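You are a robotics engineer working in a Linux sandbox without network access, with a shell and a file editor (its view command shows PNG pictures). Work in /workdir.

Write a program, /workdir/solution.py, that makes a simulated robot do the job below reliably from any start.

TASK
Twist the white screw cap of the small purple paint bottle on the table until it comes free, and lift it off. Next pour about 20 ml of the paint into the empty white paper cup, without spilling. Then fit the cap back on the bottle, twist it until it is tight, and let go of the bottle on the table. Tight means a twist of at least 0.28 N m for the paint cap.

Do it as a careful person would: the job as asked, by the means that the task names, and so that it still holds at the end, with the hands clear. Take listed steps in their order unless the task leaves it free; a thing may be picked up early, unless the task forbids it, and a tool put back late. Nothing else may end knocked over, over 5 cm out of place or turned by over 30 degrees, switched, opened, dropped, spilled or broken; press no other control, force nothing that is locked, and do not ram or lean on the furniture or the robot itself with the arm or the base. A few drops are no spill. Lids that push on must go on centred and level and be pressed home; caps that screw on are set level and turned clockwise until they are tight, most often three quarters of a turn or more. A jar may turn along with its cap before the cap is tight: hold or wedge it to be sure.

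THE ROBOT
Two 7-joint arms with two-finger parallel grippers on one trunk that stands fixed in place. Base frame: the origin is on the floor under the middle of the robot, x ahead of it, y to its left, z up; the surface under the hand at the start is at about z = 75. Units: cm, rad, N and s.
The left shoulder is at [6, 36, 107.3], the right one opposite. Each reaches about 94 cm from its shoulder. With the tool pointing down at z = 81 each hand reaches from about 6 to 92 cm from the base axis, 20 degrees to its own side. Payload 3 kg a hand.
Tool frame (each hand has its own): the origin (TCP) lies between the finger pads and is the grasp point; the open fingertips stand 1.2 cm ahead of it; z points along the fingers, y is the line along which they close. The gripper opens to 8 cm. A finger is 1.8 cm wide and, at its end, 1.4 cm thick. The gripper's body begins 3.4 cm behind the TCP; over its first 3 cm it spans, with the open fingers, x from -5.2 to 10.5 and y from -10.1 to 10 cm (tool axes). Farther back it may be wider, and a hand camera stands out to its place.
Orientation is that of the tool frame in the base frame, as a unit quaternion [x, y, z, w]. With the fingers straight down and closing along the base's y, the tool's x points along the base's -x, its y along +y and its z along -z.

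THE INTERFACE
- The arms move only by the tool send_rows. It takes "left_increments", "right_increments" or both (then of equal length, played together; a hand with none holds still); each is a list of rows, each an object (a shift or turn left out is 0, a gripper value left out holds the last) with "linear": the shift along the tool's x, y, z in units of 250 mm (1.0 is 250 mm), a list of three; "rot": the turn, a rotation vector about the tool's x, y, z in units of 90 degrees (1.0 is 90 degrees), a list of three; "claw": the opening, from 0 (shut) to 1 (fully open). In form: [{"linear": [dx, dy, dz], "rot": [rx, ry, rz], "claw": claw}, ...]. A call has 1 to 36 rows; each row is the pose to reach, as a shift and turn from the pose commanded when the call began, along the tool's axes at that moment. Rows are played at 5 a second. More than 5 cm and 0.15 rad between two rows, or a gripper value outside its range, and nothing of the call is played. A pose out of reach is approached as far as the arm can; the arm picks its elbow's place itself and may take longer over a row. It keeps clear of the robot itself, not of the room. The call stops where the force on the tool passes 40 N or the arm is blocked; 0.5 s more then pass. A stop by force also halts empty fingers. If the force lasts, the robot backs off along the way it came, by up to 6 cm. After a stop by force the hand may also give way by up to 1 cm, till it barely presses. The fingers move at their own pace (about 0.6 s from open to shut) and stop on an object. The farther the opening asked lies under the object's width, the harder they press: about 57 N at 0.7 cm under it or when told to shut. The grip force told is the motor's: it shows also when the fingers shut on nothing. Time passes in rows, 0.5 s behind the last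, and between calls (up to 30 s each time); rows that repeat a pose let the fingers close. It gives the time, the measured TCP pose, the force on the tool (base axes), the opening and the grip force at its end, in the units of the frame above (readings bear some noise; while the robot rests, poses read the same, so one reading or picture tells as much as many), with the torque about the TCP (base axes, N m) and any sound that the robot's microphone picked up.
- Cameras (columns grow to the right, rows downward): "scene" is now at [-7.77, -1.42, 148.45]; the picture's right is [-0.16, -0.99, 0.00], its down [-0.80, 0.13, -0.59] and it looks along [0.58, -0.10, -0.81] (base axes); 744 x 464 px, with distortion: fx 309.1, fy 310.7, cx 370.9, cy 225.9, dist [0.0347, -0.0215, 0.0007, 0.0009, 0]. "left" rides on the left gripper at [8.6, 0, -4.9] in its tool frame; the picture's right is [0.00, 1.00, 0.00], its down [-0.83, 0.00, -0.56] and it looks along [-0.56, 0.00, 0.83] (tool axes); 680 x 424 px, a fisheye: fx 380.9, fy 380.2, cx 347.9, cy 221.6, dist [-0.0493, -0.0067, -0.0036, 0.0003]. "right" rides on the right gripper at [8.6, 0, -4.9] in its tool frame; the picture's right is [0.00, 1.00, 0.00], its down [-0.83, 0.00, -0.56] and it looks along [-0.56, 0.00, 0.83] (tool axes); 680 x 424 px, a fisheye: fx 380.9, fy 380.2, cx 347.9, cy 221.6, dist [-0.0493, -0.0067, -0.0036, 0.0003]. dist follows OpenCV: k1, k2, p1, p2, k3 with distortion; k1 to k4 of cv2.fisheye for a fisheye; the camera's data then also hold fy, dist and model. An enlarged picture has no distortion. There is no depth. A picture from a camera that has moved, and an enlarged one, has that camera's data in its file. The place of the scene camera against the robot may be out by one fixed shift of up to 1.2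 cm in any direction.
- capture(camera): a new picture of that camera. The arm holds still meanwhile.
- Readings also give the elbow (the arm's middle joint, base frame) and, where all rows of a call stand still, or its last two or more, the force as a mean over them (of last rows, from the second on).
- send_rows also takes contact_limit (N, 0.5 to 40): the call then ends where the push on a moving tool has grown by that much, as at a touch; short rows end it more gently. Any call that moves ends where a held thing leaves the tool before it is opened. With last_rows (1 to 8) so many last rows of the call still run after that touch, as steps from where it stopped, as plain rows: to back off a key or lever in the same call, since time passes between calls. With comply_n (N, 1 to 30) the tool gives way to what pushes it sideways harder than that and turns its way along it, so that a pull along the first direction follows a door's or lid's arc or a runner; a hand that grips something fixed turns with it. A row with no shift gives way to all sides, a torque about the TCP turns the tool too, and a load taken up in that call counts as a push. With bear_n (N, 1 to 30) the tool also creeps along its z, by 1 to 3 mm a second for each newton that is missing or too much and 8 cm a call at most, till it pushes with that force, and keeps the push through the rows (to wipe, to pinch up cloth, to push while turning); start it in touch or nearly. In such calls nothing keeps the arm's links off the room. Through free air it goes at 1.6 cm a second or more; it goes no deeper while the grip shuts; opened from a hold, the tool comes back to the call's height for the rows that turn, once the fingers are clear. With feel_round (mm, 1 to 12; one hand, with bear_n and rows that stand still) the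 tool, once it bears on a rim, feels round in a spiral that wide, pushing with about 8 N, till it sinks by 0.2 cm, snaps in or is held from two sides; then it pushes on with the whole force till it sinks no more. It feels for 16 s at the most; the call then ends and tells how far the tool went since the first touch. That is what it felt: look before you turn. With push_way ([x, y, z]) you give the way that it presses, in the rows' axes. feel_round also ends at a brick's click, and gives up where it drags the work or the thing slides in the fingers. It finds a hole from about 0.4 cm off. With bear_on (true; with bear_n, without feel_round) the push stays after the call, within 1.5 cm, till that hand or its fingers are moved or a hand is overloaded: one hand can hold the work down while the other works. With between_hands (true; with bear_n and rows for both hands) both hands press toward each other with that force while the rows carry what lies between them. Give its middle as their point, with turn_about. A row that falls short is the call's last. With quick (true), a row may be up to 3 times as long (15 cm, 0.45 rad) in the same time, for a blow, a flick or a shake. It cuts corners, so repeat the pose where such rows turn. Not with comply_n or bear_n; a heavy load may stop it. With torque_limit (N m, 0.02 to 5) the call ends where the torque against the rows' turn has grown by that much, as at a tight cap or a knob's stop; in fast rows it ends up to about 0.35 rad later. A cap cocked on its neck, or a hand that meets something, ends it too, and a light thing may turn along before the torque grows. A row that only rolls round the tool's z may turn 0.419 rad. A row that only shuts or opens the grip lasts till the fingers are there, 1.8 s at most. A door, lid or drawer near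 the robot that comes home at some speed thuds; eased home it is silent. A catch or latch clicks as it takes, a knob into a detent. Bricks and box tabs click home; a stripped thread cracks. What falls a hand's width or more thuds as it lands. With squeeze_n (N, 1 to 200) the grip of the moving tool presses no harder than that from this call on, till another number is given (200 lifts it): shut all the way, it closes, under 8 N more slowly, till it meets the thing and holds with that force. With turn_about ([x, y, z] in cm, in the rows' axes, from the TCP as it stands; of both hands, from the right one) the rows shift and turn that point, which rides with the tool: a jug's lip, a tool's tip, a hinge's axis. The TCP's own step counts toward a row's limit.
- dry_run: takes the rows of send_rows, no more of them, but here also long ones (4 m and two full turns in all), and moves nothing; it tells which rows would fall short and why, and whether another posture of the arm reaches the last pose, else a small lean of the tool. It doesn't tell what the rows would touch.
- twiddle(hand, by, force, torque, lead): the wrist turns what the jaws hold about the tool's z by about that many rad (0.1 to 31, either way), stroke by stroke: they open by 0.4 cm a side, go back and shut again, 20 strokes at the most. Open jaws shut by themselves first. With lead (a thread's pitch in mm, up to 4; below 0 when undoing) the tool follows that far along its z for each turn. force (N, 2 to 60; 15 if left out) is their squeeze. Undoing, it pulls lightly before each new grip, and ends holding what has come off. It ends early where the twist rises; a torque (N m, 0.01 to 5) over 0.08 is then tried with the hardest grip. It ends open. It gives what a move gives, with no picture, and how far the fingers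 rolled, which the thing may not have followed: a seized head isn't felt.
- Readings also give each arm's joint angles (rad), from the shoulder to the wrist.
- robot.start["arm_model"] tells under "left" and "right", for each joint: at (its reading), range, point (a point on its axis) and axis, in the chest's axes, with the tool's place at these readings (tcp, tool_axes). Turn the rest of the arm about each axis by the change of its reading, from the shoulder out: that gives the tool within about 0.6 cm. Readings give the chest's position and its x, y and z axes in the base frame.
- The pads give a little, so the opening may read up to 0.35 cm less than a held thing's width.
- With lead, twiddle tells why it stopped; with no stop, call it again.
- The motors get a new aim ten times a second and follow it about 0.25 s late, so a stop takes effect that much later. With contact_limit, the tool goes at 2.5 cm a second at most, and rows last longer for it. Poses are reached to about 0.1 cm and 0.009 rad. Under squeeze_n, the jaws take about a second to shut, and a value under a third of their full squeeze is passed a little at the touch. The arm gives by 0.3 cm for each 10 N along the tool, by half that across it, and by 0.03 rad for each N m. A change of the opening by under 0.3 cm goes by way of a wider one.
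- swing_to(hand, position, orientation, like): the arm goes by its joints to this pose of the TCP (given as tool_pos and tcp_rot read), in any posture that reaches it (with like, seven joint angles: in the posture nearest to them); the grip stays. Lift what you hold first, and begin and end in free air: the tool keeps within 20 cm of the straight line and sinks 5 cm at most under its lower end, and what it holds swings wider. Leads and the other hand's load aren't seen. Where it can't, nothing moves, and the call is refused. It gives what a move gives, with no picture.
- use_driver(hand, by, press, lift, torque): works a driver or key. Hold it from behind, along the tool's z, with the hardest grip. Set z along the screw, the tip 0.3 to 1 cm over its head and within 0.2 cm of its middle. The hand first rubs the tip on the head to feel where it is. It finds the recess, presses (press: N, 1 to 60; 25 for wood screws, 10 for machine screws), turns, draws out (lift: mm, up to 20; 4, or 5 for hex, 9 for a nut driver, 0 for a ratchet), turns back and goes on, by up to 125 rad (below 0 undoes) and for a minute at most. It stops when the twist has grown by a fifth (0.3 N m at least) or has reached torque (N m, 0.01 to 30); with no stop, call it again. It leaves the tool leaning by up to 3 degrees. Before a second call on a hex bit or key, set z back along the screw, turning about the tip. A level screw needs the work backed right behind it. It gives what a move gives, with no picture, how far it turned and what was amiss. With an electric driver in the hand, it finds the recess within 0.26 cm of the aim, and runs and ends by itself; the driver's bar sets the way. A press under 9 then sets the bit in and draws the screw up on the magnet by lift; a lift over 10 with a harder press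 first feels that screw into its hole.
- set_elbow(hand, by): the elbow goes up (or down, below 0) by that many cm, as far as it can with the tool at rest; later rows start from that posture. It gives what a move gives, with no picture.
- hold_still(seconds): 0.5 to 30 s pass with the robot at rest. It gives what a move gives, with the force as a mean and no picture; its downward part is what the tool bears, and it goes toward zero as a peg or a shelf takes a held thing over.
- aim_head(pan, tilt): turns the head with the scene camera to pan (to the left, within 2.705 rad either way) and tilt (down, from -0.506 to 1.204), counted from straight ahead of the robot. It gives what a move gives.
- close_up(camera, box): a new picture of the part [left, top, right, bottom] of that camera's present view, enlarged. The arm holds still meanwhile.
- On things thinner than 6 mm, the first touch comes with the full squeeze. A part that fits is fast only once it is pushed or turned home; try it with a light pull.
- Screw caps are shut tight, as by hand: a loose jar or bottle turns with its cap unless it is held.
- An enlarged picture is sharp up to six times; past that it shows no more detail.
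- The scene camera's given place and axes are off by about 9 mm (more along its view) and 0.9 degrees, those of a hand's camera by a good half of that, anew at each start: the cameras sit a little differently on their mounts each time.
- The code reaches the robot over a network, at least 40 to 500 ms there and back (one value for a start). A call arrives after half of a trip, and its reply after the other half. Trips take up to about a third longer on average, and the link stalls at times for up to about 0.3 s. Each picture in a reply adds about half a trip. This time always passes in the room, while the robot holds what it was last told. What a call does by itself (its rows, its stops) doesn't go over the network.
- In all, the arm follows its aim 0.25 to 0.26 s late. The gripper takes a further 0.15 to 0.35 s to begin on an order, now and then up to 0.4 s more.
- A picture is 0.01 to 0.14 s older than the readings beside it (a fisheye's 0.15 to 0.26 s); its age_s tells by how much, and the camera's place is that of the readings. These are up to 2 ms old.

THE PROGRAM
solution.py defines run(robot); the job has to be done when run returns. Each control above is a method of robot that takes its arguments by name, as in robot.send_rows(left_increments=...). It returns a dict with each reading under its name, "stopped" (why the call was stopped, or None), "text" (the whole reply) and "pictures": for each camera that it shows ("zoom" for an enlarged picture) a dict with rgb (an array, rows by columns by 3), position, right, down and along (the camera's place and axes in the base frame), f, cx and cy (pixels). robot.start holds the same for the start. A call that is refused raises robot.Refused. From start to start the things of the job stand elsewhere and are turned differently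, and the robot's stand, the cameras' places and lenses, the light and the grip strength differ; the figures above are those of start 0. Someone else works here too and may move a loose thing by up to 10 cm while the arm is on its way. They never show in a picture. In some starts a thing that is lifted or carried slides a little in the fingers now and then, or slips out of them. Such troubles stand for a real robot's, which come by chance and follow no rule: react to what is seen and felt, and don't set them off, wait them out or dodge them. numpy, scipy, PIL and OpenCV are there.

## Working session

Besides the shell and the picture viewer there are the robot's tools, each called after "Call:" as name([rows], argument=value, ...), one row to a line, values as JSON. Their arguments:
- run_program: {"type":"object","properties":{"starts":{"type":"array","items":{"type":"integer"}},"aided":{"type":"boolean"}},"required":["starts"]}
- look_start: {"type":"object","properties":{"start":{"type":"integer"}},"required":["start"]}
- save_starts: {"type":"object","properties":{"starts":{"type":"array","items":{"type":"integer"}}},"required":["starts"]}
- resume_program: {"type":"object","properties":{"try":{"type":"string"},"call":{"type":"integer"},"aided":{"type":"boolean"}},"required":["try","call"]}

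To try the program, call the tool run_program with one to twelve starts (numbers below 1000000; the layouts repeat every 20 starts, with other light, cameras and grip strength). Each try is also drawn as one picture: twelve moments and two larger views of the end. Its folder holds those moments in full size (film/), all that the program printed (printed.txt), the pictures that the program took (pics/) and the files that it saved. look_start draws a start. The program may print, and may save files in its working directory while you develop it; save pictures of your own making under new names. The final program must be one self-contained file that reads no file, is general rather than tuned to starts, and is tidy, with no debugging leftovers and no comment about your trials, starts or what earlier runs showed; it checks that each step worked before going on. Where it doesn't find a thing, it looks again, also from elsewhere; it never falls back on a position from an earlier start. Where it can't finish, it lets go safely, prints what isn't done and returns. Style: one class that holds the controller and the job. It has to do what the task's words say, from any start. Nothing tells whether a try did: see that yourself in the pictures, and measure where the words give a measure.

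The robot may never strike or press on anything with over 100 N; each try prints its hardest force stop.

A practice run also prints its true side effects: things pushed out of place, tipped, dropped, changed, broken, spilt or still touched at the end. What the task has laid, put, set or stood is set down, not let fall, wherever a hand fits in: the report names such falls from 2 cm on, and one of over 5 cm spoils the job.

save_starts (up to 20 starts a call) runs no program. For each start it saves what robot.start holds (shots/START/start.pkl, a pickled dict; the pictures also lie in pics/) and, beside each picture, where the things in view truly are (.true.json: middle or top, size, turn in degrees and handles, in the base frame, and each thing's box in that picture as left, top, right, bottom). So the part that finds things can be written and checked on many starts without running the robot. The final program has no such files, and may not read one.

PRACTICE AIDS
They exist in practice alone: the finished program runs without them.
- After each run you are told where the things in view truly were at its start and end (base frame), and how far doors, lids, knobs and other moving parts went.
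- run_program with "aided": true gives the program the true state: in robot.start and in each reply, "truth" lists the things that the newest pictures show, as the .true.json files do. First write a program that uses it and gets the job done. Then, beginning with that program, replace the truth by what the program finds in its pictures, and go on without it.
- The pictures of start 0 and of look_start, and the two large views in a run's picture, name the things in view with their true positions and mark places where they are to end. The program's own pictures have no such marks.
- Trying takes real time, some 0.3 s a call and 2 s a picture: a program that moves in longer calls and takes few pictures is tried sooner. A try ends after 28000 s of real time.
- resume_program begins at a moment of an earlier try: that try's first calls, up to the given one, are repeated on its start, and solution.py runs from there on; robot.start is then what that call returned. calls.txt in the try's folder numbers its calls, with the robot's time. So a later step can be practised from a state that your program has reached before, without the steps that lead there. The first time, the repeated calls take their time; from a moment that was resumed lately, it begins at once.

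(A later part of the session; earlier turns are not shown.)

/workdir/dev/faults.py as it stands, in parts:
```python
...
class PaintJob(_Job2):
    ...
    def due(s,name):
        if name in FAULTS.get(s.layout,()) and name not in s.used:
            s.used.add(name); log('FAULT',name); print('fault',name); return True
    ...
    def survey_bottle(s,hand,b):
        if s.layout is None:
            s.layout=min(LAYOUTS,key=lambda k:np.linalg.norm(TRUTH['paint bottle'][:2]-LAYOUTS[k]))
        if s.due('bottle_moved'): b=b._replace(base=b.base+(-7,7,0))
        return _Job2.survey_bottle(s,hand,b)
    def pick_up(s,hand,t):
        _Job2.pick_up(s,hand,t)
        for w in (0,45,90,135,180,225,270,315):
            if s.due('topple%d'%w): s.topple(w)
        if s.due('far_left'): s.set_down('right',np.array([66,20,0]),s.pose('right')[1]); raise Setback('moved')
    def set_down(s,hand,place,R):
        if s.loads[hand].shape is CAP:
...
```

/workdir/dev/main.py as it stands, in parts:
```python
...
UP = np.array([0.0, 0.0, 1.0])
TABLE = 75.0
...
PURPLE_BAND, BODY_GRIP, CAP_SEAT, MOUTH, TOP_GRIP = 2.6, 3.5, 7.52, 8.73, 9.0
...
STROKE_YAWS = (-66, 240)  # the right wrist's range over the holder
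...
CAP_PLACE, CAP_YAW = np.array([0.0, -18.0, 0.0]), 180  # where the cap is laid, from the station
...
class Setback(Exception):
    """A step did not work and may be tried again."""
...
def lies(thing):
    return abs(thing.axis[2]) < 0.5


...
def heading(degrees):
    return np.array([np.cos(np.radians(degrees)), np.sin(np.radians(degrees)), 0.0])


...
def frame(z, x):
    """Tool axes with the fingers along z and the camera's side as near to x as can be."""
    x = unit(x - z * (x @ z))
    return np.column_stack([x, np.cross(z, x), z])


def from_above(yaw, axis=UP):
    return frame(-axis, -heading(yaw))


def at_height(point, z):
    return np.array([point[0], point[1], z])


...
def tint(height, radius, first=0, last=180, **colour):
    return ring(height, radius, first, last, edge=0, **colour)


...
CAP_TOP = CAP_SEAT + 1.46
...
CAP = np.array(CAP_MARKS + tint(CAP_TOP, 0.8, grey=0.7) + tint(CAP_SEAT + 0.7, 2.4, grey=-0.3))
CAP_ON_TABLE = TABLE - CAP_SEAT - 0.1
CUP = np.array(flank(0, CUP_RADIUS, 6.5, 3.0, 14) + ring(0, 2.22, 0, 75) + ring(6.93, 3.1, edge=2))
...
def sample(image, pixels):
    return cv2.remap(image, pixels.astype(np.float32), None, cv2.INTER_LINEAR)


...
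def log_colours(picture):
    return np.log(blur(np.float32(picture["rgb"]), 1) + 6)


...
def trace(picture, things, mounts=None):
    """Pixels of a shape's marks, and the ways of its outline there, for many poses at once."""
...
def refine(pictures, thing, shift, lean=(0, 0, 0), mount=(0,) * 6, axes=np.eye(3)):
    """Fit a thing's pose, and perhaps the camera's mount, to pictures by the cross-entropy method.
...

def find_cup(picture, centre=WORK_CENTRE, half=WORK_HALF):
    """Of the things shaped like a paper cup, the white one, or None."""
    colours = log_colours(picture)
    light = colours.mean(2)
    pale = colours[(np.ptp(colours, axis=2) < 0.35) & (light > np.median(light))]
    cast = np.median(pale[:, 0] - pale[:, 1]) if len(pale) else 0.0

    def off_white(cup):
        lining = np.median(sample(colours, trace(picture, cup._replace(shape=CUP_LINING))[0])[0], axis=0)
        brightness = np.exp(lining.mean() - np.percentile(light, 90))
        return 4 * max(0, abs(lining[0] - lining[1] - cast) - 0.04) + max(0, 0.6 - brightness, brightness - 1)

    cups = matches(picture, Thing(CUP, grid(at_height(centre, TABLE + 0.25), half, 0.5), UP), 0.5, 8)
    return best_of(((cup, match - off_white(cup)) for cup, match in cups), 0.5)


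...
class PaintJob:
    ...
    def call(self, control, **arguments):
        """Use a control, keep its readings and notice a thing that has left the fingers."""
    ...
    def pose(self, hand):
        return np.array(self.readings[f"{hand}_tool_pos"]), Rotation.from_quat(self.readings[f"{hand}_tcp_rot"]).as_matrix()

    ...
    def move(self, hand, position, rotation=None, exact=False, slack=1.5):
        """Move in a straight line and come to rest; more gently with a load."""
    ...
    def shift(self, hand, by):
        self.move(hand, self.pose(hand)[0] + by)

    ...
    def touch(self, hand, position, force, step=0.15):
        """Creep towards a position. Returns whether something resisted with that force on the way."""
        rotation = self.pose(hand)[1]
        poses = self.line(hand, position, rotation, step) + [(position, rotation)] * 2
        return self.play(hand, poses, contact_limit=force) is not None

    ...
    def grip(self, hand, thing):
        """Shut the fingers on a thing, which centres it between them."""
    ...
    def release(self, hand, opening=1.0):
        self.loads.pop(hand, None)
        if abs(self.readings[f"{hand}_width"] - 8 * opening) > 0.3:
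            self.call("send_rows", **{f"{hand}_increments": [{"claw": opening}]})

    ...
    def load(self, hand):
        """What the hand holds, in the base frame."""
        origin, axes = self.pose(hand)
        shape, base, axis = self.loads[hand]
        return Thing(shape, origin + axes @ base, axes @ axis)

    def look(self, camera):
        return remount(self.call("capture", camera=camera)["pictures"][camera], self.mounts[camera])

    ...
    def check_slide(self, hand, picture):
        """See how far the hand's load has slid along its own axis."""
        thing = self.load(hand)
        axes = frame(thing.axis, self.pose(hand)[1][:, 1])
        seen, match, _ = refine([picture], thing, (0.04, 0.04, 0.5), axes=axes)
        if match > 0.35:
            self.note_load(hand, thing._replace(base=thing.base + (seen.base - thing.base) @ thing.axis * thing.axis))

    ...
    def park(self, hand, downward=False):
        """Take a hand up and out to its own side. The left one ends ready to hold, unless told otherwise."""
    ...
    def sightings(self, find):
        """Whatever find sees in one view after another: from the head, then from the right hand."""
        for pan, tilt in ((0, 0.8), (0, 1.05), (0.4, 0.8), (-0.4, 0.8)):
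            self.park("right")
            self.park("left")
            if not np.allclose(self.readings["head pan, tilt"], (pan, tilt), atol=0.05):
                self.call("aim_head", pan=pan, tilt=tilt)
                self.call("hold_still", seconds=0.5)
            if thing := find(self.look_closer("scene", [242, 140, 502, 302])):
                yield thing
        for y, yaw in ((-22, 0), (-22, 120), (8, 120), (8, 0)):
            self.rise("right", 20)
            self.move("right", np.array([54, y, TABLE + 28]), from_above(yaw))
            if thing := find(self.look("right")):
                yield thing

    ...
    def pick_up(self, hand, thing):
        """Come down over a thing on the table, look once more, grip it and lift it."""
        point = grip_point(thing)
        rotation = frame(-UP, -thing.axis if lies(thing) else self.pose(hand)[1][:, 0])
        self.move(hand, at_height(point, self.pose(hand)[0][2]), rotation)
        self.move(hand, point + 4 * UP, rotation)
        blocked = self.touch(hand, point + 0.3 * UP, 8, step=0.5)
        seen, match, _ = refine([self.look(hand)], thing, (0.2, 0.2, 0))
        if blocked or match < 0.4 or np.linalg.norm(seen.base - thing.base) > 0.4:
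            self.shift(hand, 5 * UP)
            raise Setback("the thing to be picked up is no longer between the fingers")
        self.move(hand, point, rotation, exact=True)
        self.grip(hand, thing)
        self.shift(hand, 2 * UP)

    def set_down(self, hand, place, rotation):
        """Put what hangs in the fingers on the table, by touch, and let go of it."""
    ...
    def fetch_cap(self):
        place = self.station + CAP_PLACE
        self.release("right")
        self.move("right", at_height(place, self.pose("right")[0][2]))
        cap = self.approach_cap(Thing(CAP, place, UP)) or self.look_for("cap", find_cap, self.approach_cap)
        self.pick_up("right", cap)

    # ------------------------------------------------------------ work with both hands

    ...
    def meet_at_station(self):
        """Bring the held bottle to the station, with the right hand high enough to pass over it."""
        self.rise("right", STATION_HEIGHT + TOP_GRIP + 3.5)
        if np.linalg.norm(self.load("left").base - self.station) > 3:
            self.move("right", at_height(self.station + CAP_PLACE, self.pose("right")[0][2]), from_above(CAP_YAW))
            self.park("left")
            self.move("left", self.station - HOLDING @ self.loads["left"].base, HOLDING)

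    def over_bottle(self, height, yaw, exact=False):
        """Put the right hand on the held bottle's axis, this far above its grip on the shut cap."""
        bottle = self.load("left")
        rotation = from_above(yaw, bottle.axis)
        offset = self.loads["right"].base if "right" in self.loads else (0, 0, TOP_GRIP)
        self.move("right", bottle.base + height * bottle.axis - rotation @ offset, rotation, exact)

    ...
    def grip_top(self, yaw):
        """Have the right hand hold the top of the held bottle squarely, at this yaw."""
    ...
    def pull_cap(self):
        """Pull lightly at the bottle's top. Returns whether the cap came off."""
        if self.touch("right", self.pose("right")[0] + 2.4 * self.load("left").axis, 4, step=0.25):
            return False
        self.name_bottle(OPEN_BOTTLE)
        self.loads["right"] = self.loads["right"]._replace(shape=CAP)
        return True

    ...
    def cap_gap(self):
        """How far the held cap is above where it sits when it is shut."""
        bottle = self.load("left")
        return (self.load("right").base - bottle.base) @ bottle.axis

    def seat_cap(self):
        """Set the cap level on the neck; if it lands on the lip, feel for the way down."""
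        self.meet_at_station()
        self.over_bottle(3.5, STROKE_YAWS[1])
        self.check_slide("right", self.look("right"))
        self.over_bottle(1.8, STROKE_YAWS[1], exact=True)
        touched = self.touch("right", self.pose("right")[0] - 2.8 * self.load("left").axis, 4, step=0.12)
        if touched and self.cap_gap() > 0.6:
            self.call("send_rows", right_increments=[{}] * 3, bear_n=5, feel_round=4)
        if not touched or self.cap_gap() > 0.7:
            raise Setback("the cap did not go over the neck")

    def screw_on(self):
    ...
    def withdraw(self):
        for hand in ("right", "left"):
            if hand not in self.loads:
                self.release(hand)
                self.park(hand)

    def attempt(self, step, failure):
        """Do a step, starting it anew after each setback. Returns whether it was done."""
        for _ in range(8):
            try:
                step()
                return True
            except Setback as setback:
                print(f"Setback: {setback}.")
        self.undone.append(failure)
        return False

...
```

```bash
cd /workdir/dev; python3 - <<'E'
s=open('main.py').read()
def rep(a,b):
    global s
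    assert s.count(a)==1,a
    s=s.replace(a,b)
rep('''CAP_ON_TABLE = TABLE''','''CAP_RIM, CAP_WITHIN = np.array(tint(CAP_TOP, 1.22)), np.array(tint(CAP_TOP, 0.85))
CAP_ON_TABLE = TABLE''')
rep('''def find_cup(''','''def upside_down(picture, cap):
    """Whether the cap shows its hollow, which is much darker than its rim."""
    rim, within = (trace(picture, cap._replace(shape=shape))[0] for shape in (CAP_RIM, CAP_WITHIN))
    colours = log_colours(picture)
    return np.median(sample(colours, rim) - sample(colours, within)) > 0.35


def find_cup(''')
rep('''        blocked = self.touch(hand, point + 0.3 * UP, 8, step=0.5)
        seen, match, _ = refine([self.look(hand)], thing, (0.2, 0.2, 0))
        if blocked or match < 0.4 or np.linalg.norm(seen.base - thing.base) > 0.4:
''','''        amiss = self.touch(hand, point + 0.3 * UP, 8, step=0.5)
        if not amiss and not lies(thing):
            seen, match, _ = refine([self.look(hand)], thing, (0.2, 0.2, 0))
            amiss = match < 0.4 or np.linalg.norm(seen.base - thing.base) > 0.4
        if amiss:
''')
rep('''        self.pick_up("right", cap)

''','''        inverted = upside_down(self.look("right"), cap)
        self.pick_up("right", cap)
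        if inverted:
            self.flip_cap()

''')
rep('''            self.move("right", at_height(self.station + CAP_PLACE, self.pose("right")[0][2]), from_above(CAP_YAW))
            self.park("left")
''','''            self.park("left")
            self.move("right", at_height(self.station + CAP_PLACE, self.pose("right")[0][2]), from_above(CAP_YAW))
''')
rep('''    def seat_cap(self):
        """Set the cap level on the neck; if it lands on the lip, feel for the way down."""
        self.meet_at_station()
        self.over_bottle(3.5, STROKE_YAWS[1])
        self.check_slide("right", self.look("right"))
        self.over_bottle(1.8, STROKE_YAWS[1], exact=True)
        touched = self.touch("right", self.pose("right")[0] - 2.8 * self.load("left").axis, 4, step=0.12)
        if touched and self.cap_gap() > 0.6:
            self.call("send_rows", right_increments=[{}] * 3, bear_n=5, feel_round=4)
        if not touched or self.cap_gap() > 0.7:
            raise Setback("the cap did not go over the neck")
''','''    def lower_cap(self, yaw):
        """Bring the held cap down, level, until it touches the bottle."""
        self.meet_at_station()
        self.over_bottle(3.5, yaw)
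        self.check_slide("right", self.look("right"))
        self.over_bottle(1.8, yaw, exact=True)
        if not self.touch("right", self.pose("right")[0] - 2.8 * self.load("left").axis, 4, step=0.12):
            raise Setback("the cap did not meet the bottle")

    def flip_cap(self):
        """Stand the upside-down cap on the mouth, turn it over from the side and take it from above again."""
        self.lower_cap(90)
        cap, inward = self.load("right"), heading(90)
        middle = cap.base + (CAP_SEAT + CAP_TOP) / 2 * cap.axis
        self.release("right", 0.7)
        self.shift("right", 3 * UP - 12 * inward)
        self.move("right", middle - 12 * inward, frame(inward, -UP))
        self.move("right", middle, frame(inward, -UP), exact=True)
        self.grip("right", cap)
        self.shift("right", 4.5 * UP)
        self.move("right", middle + 4.5 * UP, frame(inward, UP))
        self.move("right", middle + 0.6 * UP, frame(inward, UP), exact=True)
        self.touch("right", middle - 2 * UP, 4)
        self.release("right", 0.7)
        self.shift("right", 3 * UP - 12 * inward)
        self.park("right")
        self.grip_top(STROKE_YAWS[1])
        if not self.pull_cap():
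            raise Setback("the cap has caught on the neck")

    def seat_cap(self):
        """Set the cap level on the neck; if it lands on the lip, feel for the way down."""
        self.lower_cap(STROKE_YAWS[1])
        if self.cap_gap() > 0.6:
            self.call("send_rows", right_increments=[{}] * 3, bear_n=5, feel_round=4)
        if self.cap_gap() > 0.7:
            raise Setback("the cap did not go over the neck")
''')
rep('''        """Do a step, starting it anew after each setback. Returns whether it was done."""
        for _ in range(8):
            try:
                step()
''','''        """Do a step, anew after each setback, and from parked arms after several. Returns whether it was done."""
        for setbacks in range(8):
            try:
                if setbacks > 1:
                    self.withdraw()
                step()
''')
open('main.py','w').write(s)
E
python3 - <<'E'
s=open('/workdir/dev/faults.py').read()
s=s.replace("""        if s.due('far_left'): s.set_down('right',np.array([66,20,0]),s.pose('right')[1]); raise Setback('moved')
""","")
s=s.replace("""        if s.due('bottle_moved')""","""        if s.due('far_left'): globals()['DOWNWARD_REACH']=64; raise Setback('reach')
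        if s.due('bottle_moved')""")
open('/workdir/dev/faults.py','w').write(s)
E
cd /workdir; cat dev/main.py dev/wrap.py dev/faults.py > solution.py; echo "FAULTS={4:('off2',),5:('topple315',),7:('topple90','cap_moved'),9:('side',),10:('far_left',),12:('over',),13:('topple_end',),15:('topple180',)}" >> solution.py; python3 -c "import solution"
```

```text
(no output)
```

Call:
run_program(starts=[24,25,7,29,30,32,13,15], aided=true)

```text
start 24: the program ran to its end; ended at 887 s after 345 calls; force stops 0; side effects: none; picture: runs/013_start24/film.png
truly, at the start (base frame, cm): paint bottle middle [56.8, 7.2, 79.4], turned 128.0 degrees; paper cup middle [73.0, -18.6, 78.8], turned -152.0 degrees; sifting flap middle [72.3, -35.0, 84.7], turned to -0.0 degrees (shut 0.0, open 100.0); lamp head middle [86.0, -12.5, 120.6], turned to 0.0 degrees (shut -40.0, open 40.0); pouring flap middle [72.7, -37.5, 84.7], turned to -0.0 degrees (shut 0.0, open 100.0); glitter shaker middle [72.5, -36.2, 79.7], turned -82.0 degrees; sifting flap middle [77.7, -43.3, 84.7], turned to -0.0 degrees (shut 0.0, open 100.0); fabric blossom middle [61.9, 30.4, 75.6], turned -90.0 degrees; paint cap middle [56.8, 7.2, 83.4], turned 128.0 degrees; craft stick middle [58.5, -37.0, 75.1], turned -78.0 degrees; paper plate middle [65.0, 27.2, 75.8], turned -90.0 degrees; fabric blossom middle [61.8, 23.8, 75.6], turned -65.0 degrees; pouring flap middle [77.3, -45.8, 84.7], turned to -0.0 degrees (shut 0.0, open 100.0); fabric blossom middle [68.2, 30.3, 75.6], turned -40.0 degrees; paper cup middle [87.6, -15.2, 78.8], turned -90.0 degrees; fabric blossom middle [68.3, 23.9, 75.6], turned -15.0 degrees
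truly, at the end (base frame, cm): paint bottle middle [49.8, 0.1, 79.4], turned 125.0 degrees; paper cup middle [73.0, -18.6, 78.8], turned -152.0 degrees; craft stick middle [58.5, -37.0, 75.1], turned -78.0 degrees; paper cup middle [65.0, -46.5, 78.6], turned -90.0 degrees; pouring flap middle [72.7, -37.5, 84.7], turned to -0.0 degrees (shut 0.0, open 100.0); sifting flap middle [72.3, -35.0, 84.7], turned to -0.0 degrees (shut 0.0, open 100.0); fabric blossom middle [61.9, 30.4, 75.6], turned -90.0 degrees; glitter shaker middle [72.5, -36.2, 79.7], turned -82.0 degrees; pouring flap middle [77.3, -45.8, 84.7], turned to -0.0 degrees (shut 0.0, open 100.0); sifting flap middle [77.7, -43.3, 84.7], turned to -0.0 degrees (shut 0.0, open 100.0); fabric blossom middle [61.8, 23.8, 75.6], turned -65.0 degrees; paper plate middle [65.0, 27.2, 75.8], turned -90.0 degrees; fabric blossom middle [68.2, 30.3, 75.6], turned -40.0 degrees; kitchen scale tare button middle [57.9, 68.7, 76.9], slid to -0.0 (shut 0.0, open 0.2); glitter shaker middle [77.5, -44.5, 79.7], turned -100.0 degrees; fabric blossom middle [68.3, 23.9, 75.6], turned -15.0 degrees
truly, parts that move: sifting flap turns from 0 (shut) to 100 (open) degrees: -0 at the start, -0 to -0 on the way, -0 at the end; lamp head turns from -40 (shut) to 40 (open) degrees: 0 at the start, 0 to 0 on the way, 0 at the end; pouring flap turns from 0 (shut) to 100 (open) degrees: -0 at the start, -0 to -0 on the way, -0 at the end; sifting flap turns from 0 (shut) to 100 (open) degrees: -0 at the start, -0 to -0 on the way, -0 at the end; pouring flap turns from 0 (shut) to 100 (open) degrees: -0 at the start, -0 to -0 on the way, -0 at the end; kitchen scale tare button slides from 0 (shut) to 2 (open) mm: -0 at the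 start, -0 to -0 on the way, -0 at the end; lamp button slides from 0 (shut) to 3 (open) mm: -0 at the start, -0 to -0 on the way, -0 at the end; sifting flap turns from 0 (shut) to 100 (open) degrees: -0 at the start, -0 to -0 on the way, -0 at the end
Poured 0.0 ml.
fault off2
Setback: the right hand lost what it held.
Setback: the cap was not found.
Setback: the cap was not found.
Setback: the cap was not found.
Setback: the cap was not found.
Setback: the cap was not found.
Setback: the cap was not found.
Setback: the cap was not found.
Not done: the cap is not screwed on tight.

start 25: the program ran to its end; ended at 395 s after 146 calls; force stops 0; side effects: none; picture: runs/013_start25/film.png
truly, at the start (base frame, cm): paint bottle middle [59.1, -18.6, 79.4], turned 96.0 degrees; paper cup middle [84.5, -2.0, 78.8], turned 78.0 degrees; paint cap middle [59.1, -18.6, 83.4], turned 96.0 degrees; sifting flap middle [77.3, -35.0, 84.7], turned to -0.0 degrees (shut 0.0, open 100.0); pouring flap middle [77.7, -37.4, 84.7], turned to -0.0 degrees (shut 0.0, open 100.0); fabric blossom middle [66.8, 23.8, 75.6], turned -65.0 degrees; craft stick middle [63.5, -37.0, 75.1], turned -78.0 degrees; paper cup middle [70.0, -46.5, 78.6], turned -90.0 degrees; glitter shaker middle [77.5, -36.2, 79.7], turned -82.0 degrees; sifting flap middle [82.7, -43.3, 84.7], turned to -0.0 degrees (shut 0.0, open 100.0); fabric blossom middle [66.9, 30.4, 75.6], turned -90.0 degrees; paper plate middle [70.0, 27.2, 75.8], turned -90.0 degrees; pouring flap middle [82.3, -45.7, 84.7], turned to -0.0 degrees (shut 0.0, open 100.0); fabric blossom middle [73.3, 23.9, 75.6], turned -15.0 degrees; lamp head middle [91.1, -12.5, 120.6], turned to 0.0 degrees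 (shut -40.0, open 40.0); tool drawer middle [56.0, 21.0, 66.1], slid to 0.0 (shut 0.0, open 31.0)
truly, at the end (base frame, cm): paint bottle middle [52.1, 0.0, 79.4], turned 71.0 degrees; paper cup middle [84.5, -2.0, 78.8], turned 78.0 degrees; craft stick middle [63.5, -37.0, 75.1], turned -78.0 degrees; paper cup middle [70.0, -46.5, 78.6], turned -90.0 degrees; fabric blossom middle [66.9, 30.4, 75.6], turned -90.0 degrees; fabric blossom middle [66.8, 23.8, 75.6], turned -65.0 degrees; paper plate middle [70.0, 27.2, 75.8], turned -90.0 degrees; glitter shaker middle [77.5, -36.2, 79.7], turned -82.0 degrees; supply drawer middle [56.0, -51.0, 66.1], slid to 0.0 (shut 0.0, open 31.0); fabric blossom middle [73.2, 30.3, 75.6], turned -40.0 degrees
truly, parts that move: sifting flap turns from 0 (shut) to 100 (open) degrees: -0 at the start, -0 to -0 on the way, -0 at the end; pouring flap turns from 0 (shut) to 100 (open) degrees: -0 at the start, -0 to -0 on the way, -0 at the end; sifting flap turns from 0 (shut) to 100 (open) degrees: -0 at the start, -0 to -0 on the way, -0 at the end; pouring flap turns from 0 (shut) to 100 (open) degrees: -0 at the start, -0 to -0 on the way, -0 at the end; lamp head turns from -40 (shut) to 40 (open) degrees: 0 at the start, 0 to 0 on the way, 0 at the end; tool drawer slides from 0 (shut) to 310 (open) mm: 0 at the start, 0 to 0 on the way, 0 at the end; supply drawer slides from 0 (shut) to 310 (open) mm: 0 at the start, 0 to 0 on the way, 0 at the end; kitchen scale tare button slides from 0 (shut) to 2 (open) mm: -0 at the start, -0 to -0 on the way, -0 at the end
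fault topple315
Setback: toppled.
Poured 0.0 ml.
The cap is tight: 0.45 N m after 253 degrees.
The job is done.

start 7: the program ran to its end; ended at 413 s after 168 calls; force stops 0; side effects: none; picture: runs/013_start7/film.png
truly, at the start (base frame, cm): paint bottle middle [57.6, -10.1, 79.4], turned 27.0 degrees; paper cup middle [76.6, -9.7, 78.8], turned 2.0 degrees; pouring flap middle [72.7, -27.4, 84.7], turned to -0.0 degrees (shut 0.0, open 100.0); sifting flap middle [72.3, -25.0, 84.7], turned to -0.0 degrees (shut 0.0, open 100.0); pouring flap middle [77.3, -35.7, 84.7], turned to -0.0 degrees (shut 0.0, open 100.0); sifting flap middle [77.7, -33.3, 84.7], turned to -0.0 degrees (shut 0.0, open 100.0); paper cup middle [65.0, -36.5, 78.6], turned -90.0 degrees; glitter shaker middle [72.5, -26.2, 79.7], turned -82.0 degrees; craft stick middle [58.5, -27.0, 75.1], turned -78.0 degrees; paint cap middle [57.6, -10.1, 83.4], turned 27.0 degrees; glitter shaker middle [77.5, -34.5, 79.7], turned -100.0 degrees; sifting flap middle [82.2, -41.3, 84.7], turned to -0.0 degrees (shut 0.0, open 100.0); pouring flap middle [82.8, -43.7, 84.7], turned to -0.0 degrees (shut 0.0, open 100.0); lamp head middle [86.0, -2.5, 120.6], turned to 0.0 degrees (shut -40.0, open 40.0); glitter shaker middle [82.5, -42.5, 79.7], turned -76.0 degrees; fabric blossom middle [61.8, 33.8, 75.6], turned -65.0 degrees
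truly, at the end (base frame, cm): paint bottle middle [50.5, 0.1, 79.4], turned -146.0 degrees; paper cup middle [76.6, -9.7, 78.8], turned 2.0 degrees; paper cup middle [65.0, -36.5, 78.6], turned -90.0 degrees; fabric blossom middle [61.9, 40.4, 75.6], turned -90.0 degrees; fabric blossom middle [61.8, 33.8, 75.6], turned -65.0 degrees; paper plate middle [65.0, 37.2, 75.8], turned -90.0 degrees; craft stick middle [58.5, -27.0, 75.1], turned -78.0 degrees; fabric blossom middle [68.2, 40.3, 75.6], turned -40.0 degrees; fabric blossom middle [68.3, 33.9, 75.6], turned -15.0 degrees; pouring flap middle [77.3, -35.7, 84.7], turned to -0.0 degrees (shut 0.0, open 100.0); glitter shaker middle [72.5, -26.2, 79.7], turned -82.0 degrees; glitter shaker middle [77.5, -34.5, 79.7], turned -100.0 degrees
truly, parts that move: pouring flap turns from 0 (shut) to 100 (open) degrees: -0 at the start, -0 to -0 on the way, -0 at the end; sifting flap turns from 0 (shut) to 100 (open) degrees: -0 at the start, -0 to -0 on the way, -0 at the end; pouring flap turns from 0 (shut) to 100 (open) degrees: -0 at the start, -0 to -0 on the way, -0 at the end; sifting flap turns from 0 (shut) to 100 (open) degrees: -0 at the start, -0 to -0 on the way, -0 at the end; sifting flap turns from 0 (shut) to 100 (open) degrees: -0 at the start, -0 to -0 on the way, -0 at the end; pouring flap turns from 0 (shut) to 100 (open) degrees: -0 at the start, -0 to -0 on the way, -0 at the end; lamp head turns from -40 (shut) to 40 (open) degrees: 0 at the start, 0 to 0 on the way, 0 at the end; pouring flap turns from 0 (shut) to 100 (open) degrees: -0 at the start, -0 to -0 on the way, -0 at the end
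fault topple90
Setback: toppled.
fault cap_moved
Poured 0.0 ml.
Setback: send_rows was refused (row 1 steps farther than a row can; nothing moved).
The cap is tight: 0.44 N m after 256 degrees.
The job is done.

start 29: the program ran to its end; ended at 1360 s after 502 calls; force stops 0; side effects: none; picture: runs/013_start29/film.png
truly, at the start (base frame, cm): paint bottle middle [56.3, -1.3, 79.4], turned -88.0 degrees; paper cup middle [76.4, -0.8, 78.8], turned -125.0 degrees; sifting flap middle [67.3, -30.0, 84.7], turned to -0.0 degrees (shut 0.0, open 100.0); pouring flap middle [67.7, -32.4, 84.7], turned to -0.0 degrees (shut 0.0, open 100.0); sifting flap middle [72.7, -38.3, 84.7], turned to -0.0 degrees (shut 0.0, open 100.0); pouring flap middle [72.3, -40.7, 84.7], turned to -0.0 degrees (shut 0.0, open 100.0); lamp head middle [81.0, -7.5, 120.6], turned to 0.0 degrees (shut -40.0, open 40.0); glitter shaker middle [67.5, -31.2, 79.7], turned -82.0 degrees; paper cup middle [60.0, -41.5, 78.6], turned -90.0 degrees; paint cap middle [56.3, -1.3, 83.4], turned -88.0 degrees; fabric blossom middle [56.8, 28.8, 75.6], turned -65.0 degrees; glitter shaker middle [72.5, -39.5, 79.7], turned -100.0 degrees; sifting flap middle [77.2, -46.3, 84.7], turned to -0.0 degrees (shut 0.0, open 100.0); craft stick middle [53.5, -32.0, 75.1], turned -78.0 degrees; fabric blossom middle [63.3, 28.9, 75.6], turned -15.0 degrees; paper plate middle [60.0, 32.2, 75.8], turned -90.0 degrees
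truly, at the end (base frame, cm): paint bottle middle [49.2, -0.1, 79.4], turned -90.0 degrees; paper cup middle [76.4, -0.8, 78.8], turned -125.0 degrees; paper cup middle [60.0, -41.5, 78.6], turned -90.0 degrees; pouring flap middle [67.7, -32.4, 84.7], turned to -0.0 degrees (shut 0.0, open 100.0); fabric blossom middle [56.9, 35.4, 75.6], turned -90.0 degrees; sifting flap middle [67.3, -30.0, 84.7], turned to -0.0 degrees (shut 0.0, open 100.0); craft stick middle [53.5, -32.0, 75.1], turned -78.0 degrees; pouring flap middle [72.3, -40.7, 84.7], turned to -0.0 degrees (shut 0.0, open 100.0); fabric blossom middle [56.8, 28.8, 75.6], turned -65.0 degrees; paint cap middle [58.3, -29.3, 76.4], turned -167.0 degrees; paper plate middle [60.0, 32.2, 75.8], turned -90.0 degrees; sifting flap middle [72.7, -38.3, 84.7], turned to -0.0 degrees (shut 0.0, open 100.0); fabric blossom middle [63.2, 35.3, 75.6], turned -40.0 degrees; glitter shaker middle [67.5, -31.2, 79.7], turned -82.0 degrees; fabric blossom middle [63.3, 28.9, 75.6], turned -15.0 degrees; glitter shaker middle [72.5, -39.5, 79.7], turned -100.0 degrees
truly, parts that move: sifting flap turns from 0 (shut) to 100 (open) degrees: -0 at the start, -0 to -0 on the way, -0 at the end; pouring flap turns from 0 (shut) to 100 (open) degrees: -0 at the start, -0 to -0 on the way, -0 at the end; sifting flap turns from 0 (shut) to 100 (open) degrees: -0 at the start, -0 to -0 on the way, -0 at the end; pouring flap turns from 0 (shut) to 100 (open) degrees: -0 at the start, -0 to -0 on the way, -0 at the end; lamp head turns from -40 (shut) to 40 (open) degrees: 0 at the start, 0 to 0 on the way, 0 at the end; sifting flap turns from 0 (shut) to 100 (open) degrees: -0 at the start, -0 to -0 on the way, -0 at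 the end; sifting flap turns from 0 (shut) to 100 (open) degrees: -0 at the start, -0 to -0 on the way, -0 at the end; pouring flap turns from 0 (shut) to 100 (open) degrees: -0 at the start, -0 to -0 on the way, -0 at the end
fault side
Setback: tumbled.
Poured 0.0 ml.
Setback: the cap was not found.
Setback: the cap was not found.
Setback: the cap was not found.
Setback: the cap was not found.
Setback: the cap was not found.
Setback: the cap was not found.
Setback: the cap was not found.
Setback: the cap was not found.
Not done: the cap is not screwed on tight.

start 30: the program ran to its end; ended at 269 s after 123 calls; force stops 0; side effects: none; picture: runs/013_start30/film.png
truly, at the start (base frame, cm): paint bottle middle [56.1, 13.0, 79.4], turned -33.0 degrees; paper cup middle [71.1, -0.9, 78.8], turned -153.0 degrees; paint cap middle [56.1, 13.0, 83.4], turned -33.0 degrees; fabric blossom middle [56.8, 28.8, 75.6], turned -65.0 degrees; fabric blossom middle [56.9, 35.4, 75.6], turned -90.0 degrees; paper plate middle [60.0, 32.2, 75.8], turned -90.0 degrees; lamp head middle [81.0, -7.5, 120.6], turned to 0.0 degrees (shut -40.0, open 40.0); fabric blossom middle [63.3, 28.9, 75.6], turned -15.0 degrees; fabric blossom middle [63.2, 35.3, 75.6], turned -40.0 degrees; sifting flap middle [67.3, -30.0, 84.7], turned to -0.0 degrees (shut 0.0, open 100.0); pouring flap middle [67.7, -32.5, 84.7], turned to -0.0 degrees (shut 0.0, open 100.0); glitter shaker middle [67.5, -31.2, 79.7], turned -82.0 degrees; craft stick middle [53.5, -32.0, 75.1], turned -78.0 degrees; sifting flap middle [72.7, -38.3, 84.7], turned to -0.0 degrees (shut 0.0, open 100.0); paper cup middle [75.5, 46.0, 78.6], turned -90.0 degrees; pouring flap middle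 [72.3, -40.8, 84.7], turned to -0.0 degrees (shut 0.0, open 100.0)
truly, at the end (base frame, cm): paint bottle middle [49.2, 0.0, 79.4], turned -53.0 degrees; paper cup middle [71.1, -0.9, 78.8], turned -153.0 degrees; paper cup middle [60.0, -41.5, 78.6], turned -90.0 degrees; pouring flap middle [67.7, -32.5, 84.7], turned to -0.0 degrees (shut 0.0, open 100.0); sifting flap middle [67.3, -30.0, 84.7], turned to -0.0 degrees (shut 0.0, open 100.0); craft stick middle [53.5, -32.0, 75.1], turned -78.0 degrees; fabric blossom middle [56.9, 35.4, 75.6], turned -90.0 degrees; sifting flap middle [72.7, -38.3, 84.7], turned to -0.0 degrees (shut 0.0, open 100.0); fabric blossom middle [56.8, 28.8, 75.6], turned -65.0 degrees; paper plate middle [60.0, 32.2, 75.8], turned -90.0 degrees; fabric blossom middle [63.2, 35.3, 75.6], turned -40.0 degrees; glitter shaker middle [67.5, -31.2, 79.7], turned -82.0 degrees; fabric blossom middle [63.3, 28.9, 75.6], turned -15.0 degrees; glitter shaker middle [72.5, -39.5, 79.7], turned -100.0 degrees; sifting flap middle [77.2, -46.3, 84.7], turned to -0.0 degrees (shut 0.0, open 100.0); paper cup middle [75.5, 46.0, 78.6], turned -90.0 degrees
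truly, parts that move: lamp head turns from -40 (shut) to 40 (open) degrees: 0 at the start, 0 to 0 on the way, 0 at the end; sifting flap turns from 0 (shut) to 100 (open) degrees: -0 at the start, -0 to -0 on the way, -0 at the end; pouring flap turns from 0 (shut) to 100 (open) degrees: -0 at the start, -0 to -0 on the way, -0 at the end; sifting flap turns from 0 (shut) to 100 (open) degrees: -0 at the start, -0 to -0 on the way, -0 at the end; pouring flap turns from 0 (shut) to 100 (open) degrees: -0 at the start, -0 to -0 on the way, -0 at the end; sifting flap turns from 0 (shut) to 100 (open) degrees: -0 at the start, -0 to -0 on the way, -0 at the end; sifting flap turns from 0 (shut) to 100 (open) degrees: -0 at the start, -0 to -0 on the way, -0 at the end; pouring flap turns from 0 (shut) to 100 (open) degrees: -0 at the start, -0 to -0 on the way, -0 at the end
fault far_left
Setback: reach.
Poured 0.0 ml.
The cap is tight: 0.44 N m after 254 degrees.
The job is done.

start 32: the program ran to its end; ended at 375 s after 161 calls; force stops 0; side effects: none; picture: runs/013_start32/film.png
truly, at the start (base frame, cm): paint bottle middle [64.1, 6.1, 79.4], turned -171.0 degrees; paper cup middle [82.0, 2.5, 78.8], turned -156.0 degrees; paint cap middle [64.1, 6.1, 83.4], turned -171.0 degrees; fabric blossom middle [66.9, 30.4, 75.6], turned -90.0 degrees; fabric blossom middle [66.8, 23.8, 75.6], turned -65.0 degrees; paper plate middle [70.0, 27.2, 75.8], turned -90.0 degrees; fabric blossom middle [73.2, 30.3, 75.6], turned -40.0 degrees; fabric blossom middle [73.3, 23.9, 75.6], turned -15.0 degrees; sifting flap middle [77.3, -35.0, 84.7], turned to -0.0 degrees (shut 0.0, open 100.0); lamp head middle [91.0, -12.5, 120.6],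 turned to 0.0 degrees (shut -40.0, open 40.0); craft stick middle [63.5, -37.0, 75.1], turned -78.0 degrees; pouring flap middle [77.7, -37.5, 84.7], turned to -0.0 degrees (shut 0.0, open 100.0); glitter shaker middle [77.5, -36.2, 79.7], turned -82.0 degrees; tool drawer middle [56.0, 21.0, 66.1], slid to 0.0 (shut 0.0, open 31.0)
truly, at the end (base frame, cm): paint bottle middle [55.1, 0.0, 79.4], turned -145.0 degrees; paper cup middle [82.0, 2.5, 78.8], turned -156.0 degrees; craft stick middle [63.5, -37.0, 75.1], turned -78.0 degrees; paper cup middle [70.0, -46.5, 78.6], turned -90.0 degrees; fabric blossom middle [66.9, 30.4, 75.6], turned -90.0 degrees; pouring flap middle [77.7, -37.5, 84.7], turned to -0.0 degrees (shut 0.0, open 100.0); sifting flap middle [77.3, -35.0, 84.7], turned to -0.0 degrees (shut 0.0, open 100.0); fabric blossom middle [66.8, 23.8, 75.6], turned -65.0 degrees; paper plate middle [70.0, 27.2, 75.8], turned -90.0 degrees; glitter shaker middle [77.5, -36.2, 79.7], turned -82.0 degrees; fabric blossom middle [73.2, 30.3, 75.6], turned -40.0 degrees; pouring flap middle [82.3, -45.8, 84.7], turned to -0.0 degrees (shut 0.0, open 100.0); sifting flap middle [82.7, -43.3, 84.7], turned to -0.0 degrees (shut 0.0, open 100.0); kitchen scale tare button middle [62.9, 68.7, 76.9], slid to -0.0 (shut 0.0, open 0.2)
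truly, parts that move: sifting flap turns from 0 (shut) to 100 (open) degrees: -0 at the start, -0 to -0 on the way, -0 at the end; lamp head turns from -40 (shut) to 40 (open) degrees: 0 at the start, 0 to 0 on the way, 0 at the end; pouring flap turns from 0 (shut) to 100 (open) degrees: -0 at the start, -0 to -0 on the way, -0 at the end; tool drawer slides from 0 (shut) to 310 (open) mm: 0 at the start, 0 to 0 on the way, 0 at the end; pouring flap turns from 0 (shut) to 100 (open) degrees: -0 at the start, -0 to -0 on the way, -0 at the end; sifting flap turns from 0 (shut) to 100 (open) degrees: -0 at the start, -0 to -0 on the way, -0 at the end; supply drawer slides from 0 (shut) to 310 (open) mm: 0 at the start, 0 to 0 on the way, 0 at the end; pouring flap turns from 0 (shut) to 100 (open) degrees: -0 at the start, -0 to -0 on the way, -0 at the end
fault over
Setback: tumbled.
Poured 0.0 ml.
Setback: send_rows was refused (row 1 steps farther than a row can; nothing moved).
The cap is tight: 0.43 N m after 257 degrees.
The job is done.

start 13: the program ran to its end; ended at 357 s after 139 calls; force stops 0; side effects: none; picture: runs/013_start13/film.png
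truly, at the start (base frame, cm): paint bottle middle [61.0, 0.2, 79.4], turned 98.0 degrees; paper cup middle [84.4, 13.6, 78.8], turned -86.0 degrees; paint cap middle [61.0, 0.2, 83.4], turned 98.0 degrees; fabric blossom middle [66.8, 33.8, 75.6], turned -65.0 degrees; paper plate middle [70.0, 37.2, 75.8], turned -90.0 degrees; fabric blossom middle [73.3, 33.9, 75.6], turned -15.0 degrees; fabric blossom middle [66.9, 40.4, 75.6], turned -90.0 degrees; fabric blossom middle [73.2, 40.3, 75.6], turned -40.0 degrees; sifting flap middle [77.3, -25.0, 84.7], turned to -0.0 degrees (shut 0.0, open 100.0); pouring flap middle [77.7, -27.4, 84.7], turned to -0.0 degrees (shut 0.0, open 100.0); craft stick middle [63.5, -27.0, 75.1], turned -78.0 degrees; lamp head middle [91.1, -2.5, 120.6], turned to 0.0 degrees (shut -40.0, open 40.0); glitter shaker middle [77.5, -26.2, 79.7], turned -82.0 degrees
truly, at the end (base frame, cm): paint bottle middle [53.9, 0.1, 79.4], turned -73.0 degrees; paper cup middle [84.4, 13.6, 78.8], turned -86.0 degrees; fabric blossom middle [66.9, 40.4, 75.6], turned -90.0 degrees; paper cup middle [70.0, -36.5, 78.6], turned -90.0 degrees; fabric blossom middle [66.8, 33.8, 75.6], turned -65.0 degrees; craft stick middle [63.5, -27.0, 75.1], turned -78.0 degrees; paper plate middle [70.0, 37.2, 75.8], turned -90.0 degrees; fabric blossom middle [73.2, 40.3, 75.6], turned -40.0 degrees; supply drawer middle [56.0, -41.0, 66.1], slid to 0.0 (shut 0.0, open 31.0); pouring flap middle [77.7, -27.4, 84.7], turned to -0.0 degrees (shut 0.0, open 100.0); fabric blossom middle [73.3, 33.9, 75.6], turned -15.0 degrees; sifting flap middle [77.3, -25.0, 84.7], turned to -0.0 degrees (shut 0.0, open 100.0); tool drawer middle [56.0, 31.0, 66.1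], slid to 0.0 (shut 0.0, open 31.0); pouring flap middle [82.3, -35.7, 84.7], turned to -0.0 degrees (shut 0.0, open 100.0); sifting flap middle [82.7, -33.3, 84.7], turned to -0.0 degrees (shut 0.0, open 100.0); glitter shaker middle [77.5, -26.2, 79.7], turned -82.0 degrees
truly, parts that move: sifting flap turns from 0 (shut) to 100 (open) degrees: -0 at the start, -0 to -0 on the way, -0 at the end; pouring flap turns from 0 (shut) to 100 (open) degrees: -0 at the start, -0 to -0 on the way, -0 at the end; lamp head turns from -40 (shut) to 40 (open) degrees: 0 at the start, 0 to 0 on the way, 0 at the end; pouring flap turns from 0 (shut) to 100 (open) degrees: -0 at the start, -0 to -0 on the way, -0 at the end; sifting flap turns from 0 (shut) to 100 (open) degrees: -0 at the start, -0 to -0 on the way, -0 at the end; pouring flap turns from 0 (shut) to 100 (open) degrees: -0 at the start, -0 to -0 on the way, -0 at the end; sifting flap turns from 0 (shut) to 100 (open) degrees: -0 at the start, -0 to -0 on the way, -0 at the end; sifting flap turns from 0 (shut) to 100 (open) degrees: -0 at the start, -0 to -0 on the way, -0 at the end
Poured 0.0 ml.
The cap is tight: 0.47 N m after 254 degrees.
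fault topple_end
Setback: toppled.
The job is done.

start 15: the program ran to its end; ended at 342 s after 129 calls; force stops 0; side effects: none; picture: runs/013_start15/film.png
truly, at the start (base frame, cm): paint bottle middle [57.8, -4.9, 79.4], turned 116.0 degrees; paper cup middle [78.8, -1.4, 78.8], turned -10.0 degrees; sifting flap middle [72.3, -30.0, 84.7], turned to -0.0 degrees (shut 0.0, open 100.0); pouring flap middle [72.7, -32.4, 84.7], turned to -0.0 degrees (shut 0.0, open 100.0); glitter shaker middle [72.5, -31.2, 79.7], turned -82.0 degrees; sifting flap middle [77.7, -38.3, 84.7], turned to -0.0 degrees (shut 0.0, open 100.0); pouring flap middle [77.3, -40.7, 84.7], turned to -0.0 degrees (shut 0.0, open 100.0); craft stick middle [58.5, -32.0, 75.1], turned -78.0 degrees; paper cup middle [65.0, -41.5, 78.6], turned -90.0 degrees; paint cap middle [57.8, -4.9, 83.4], turned 116.0 degrees; glitter shaker middle [77.5, -39.5, 79.7], turned -100.0 degrees; sifting flap middle [82.2, -46.3, 84.7], turned to -0.0 degrees (shut 0.0, open 100.0); lamp head middle [86.0, -7.5, 120.6], turned to 0.0 degrees (shut -40.0, open 40.0); pouring flap middle [82.8, -48.7, 84.7], turned to -0.0 degrees (shut 0.0, open 100.0); glitter shaker middle [82.5, -47.5, 79.7], turned -76.0 degrees; fabric blossom middle [61.8, 28.8, 75.6], turned -65.0 degrees
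truly, at the end (base frame, cm): paint bottle middle [51.9, -0.3, 79.4], turned -147.0 degrees; paper cup middle [78.8, -1.4, 78.8], turned -10.0 degrees; paper cup middle [65.0, -41.5, 78.6], turned -90.0 degrees; craft stick middle [58.5, -32.0, 75.1], turned -78.0 degrees; fabric blossom middle [61.9, 35.4, 75.6], turned -90.0 degrees; pouring flap middle [72.7, -32.4, 84.7], turned to -0.0 degrees (shut 0.0, open 100.0); sifting flap middle [72.3, -30.0, 84.7], turned to -0.0 degrees (shut 0.0, open 100.0); fabric blossom middle [61.8, 28.8, 75.6], turned -65.0 degrees; paper plate middle [65.0, 32.2, 75.8], turned -90.0 degrees; fabric blossom middle [68.2, 35.3, 75.6], turned -40.0 degrees; glitter shaker middle [72.5, -31.2, 79.7], turned -82.0 degrees; fabric blossom middle [68.3, 28.9, 75.6], turned -15.0 degrees; glitter shaker middle [77.5, -39.5, 79.7], turned -100.0 degrees; sifting flap middle [82.2, -46.3, 84.7], turned to -0.0 degrees (shut 0.0, open 100.0)
truly, parts that move: sifting flap turns from 0 (shut) to 100 (open) degrees: -0 at the start, -0 to -0 on the way, -0 at the end; pouring flap turns from 0 (shut) to 100 (open) degrees: -0 at the start, -0 to -0 on the way, -0 at the end; sifting flap turns from 0 (shut) to 100 (open) degrees: -0 at the start, -0 to -0 on the way, -0 at the end; pouring flap turns from 0 (shut) to 100 (open) degrees: -0 at the start, -0 to -0 on the way, -0 at the end; sifting flap turns from 0 (shut) to 100 (open) degrees: -0 at the start, -0 to -0 on the way, -0 at the end; lamp head turns from -40 (shut) to 40 (open) degrees: 0 at the start, 0 to 0 on the way, 0 at the end; pouring flap turns from 0 (shut) to 100 (open) degrees: -0 at the start, -0 to -0 on the way, -0 at the end; sifting flap turns from 0 (shut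) to 100 (open) degrees: -0 at the start, -0 to -0 on the way, -0 at the end
fault topple180
Setback: toppled.
Poured 0.0 ml.
The cap is tight: 0.44 N m after 253 degrees.
The job is done.
```

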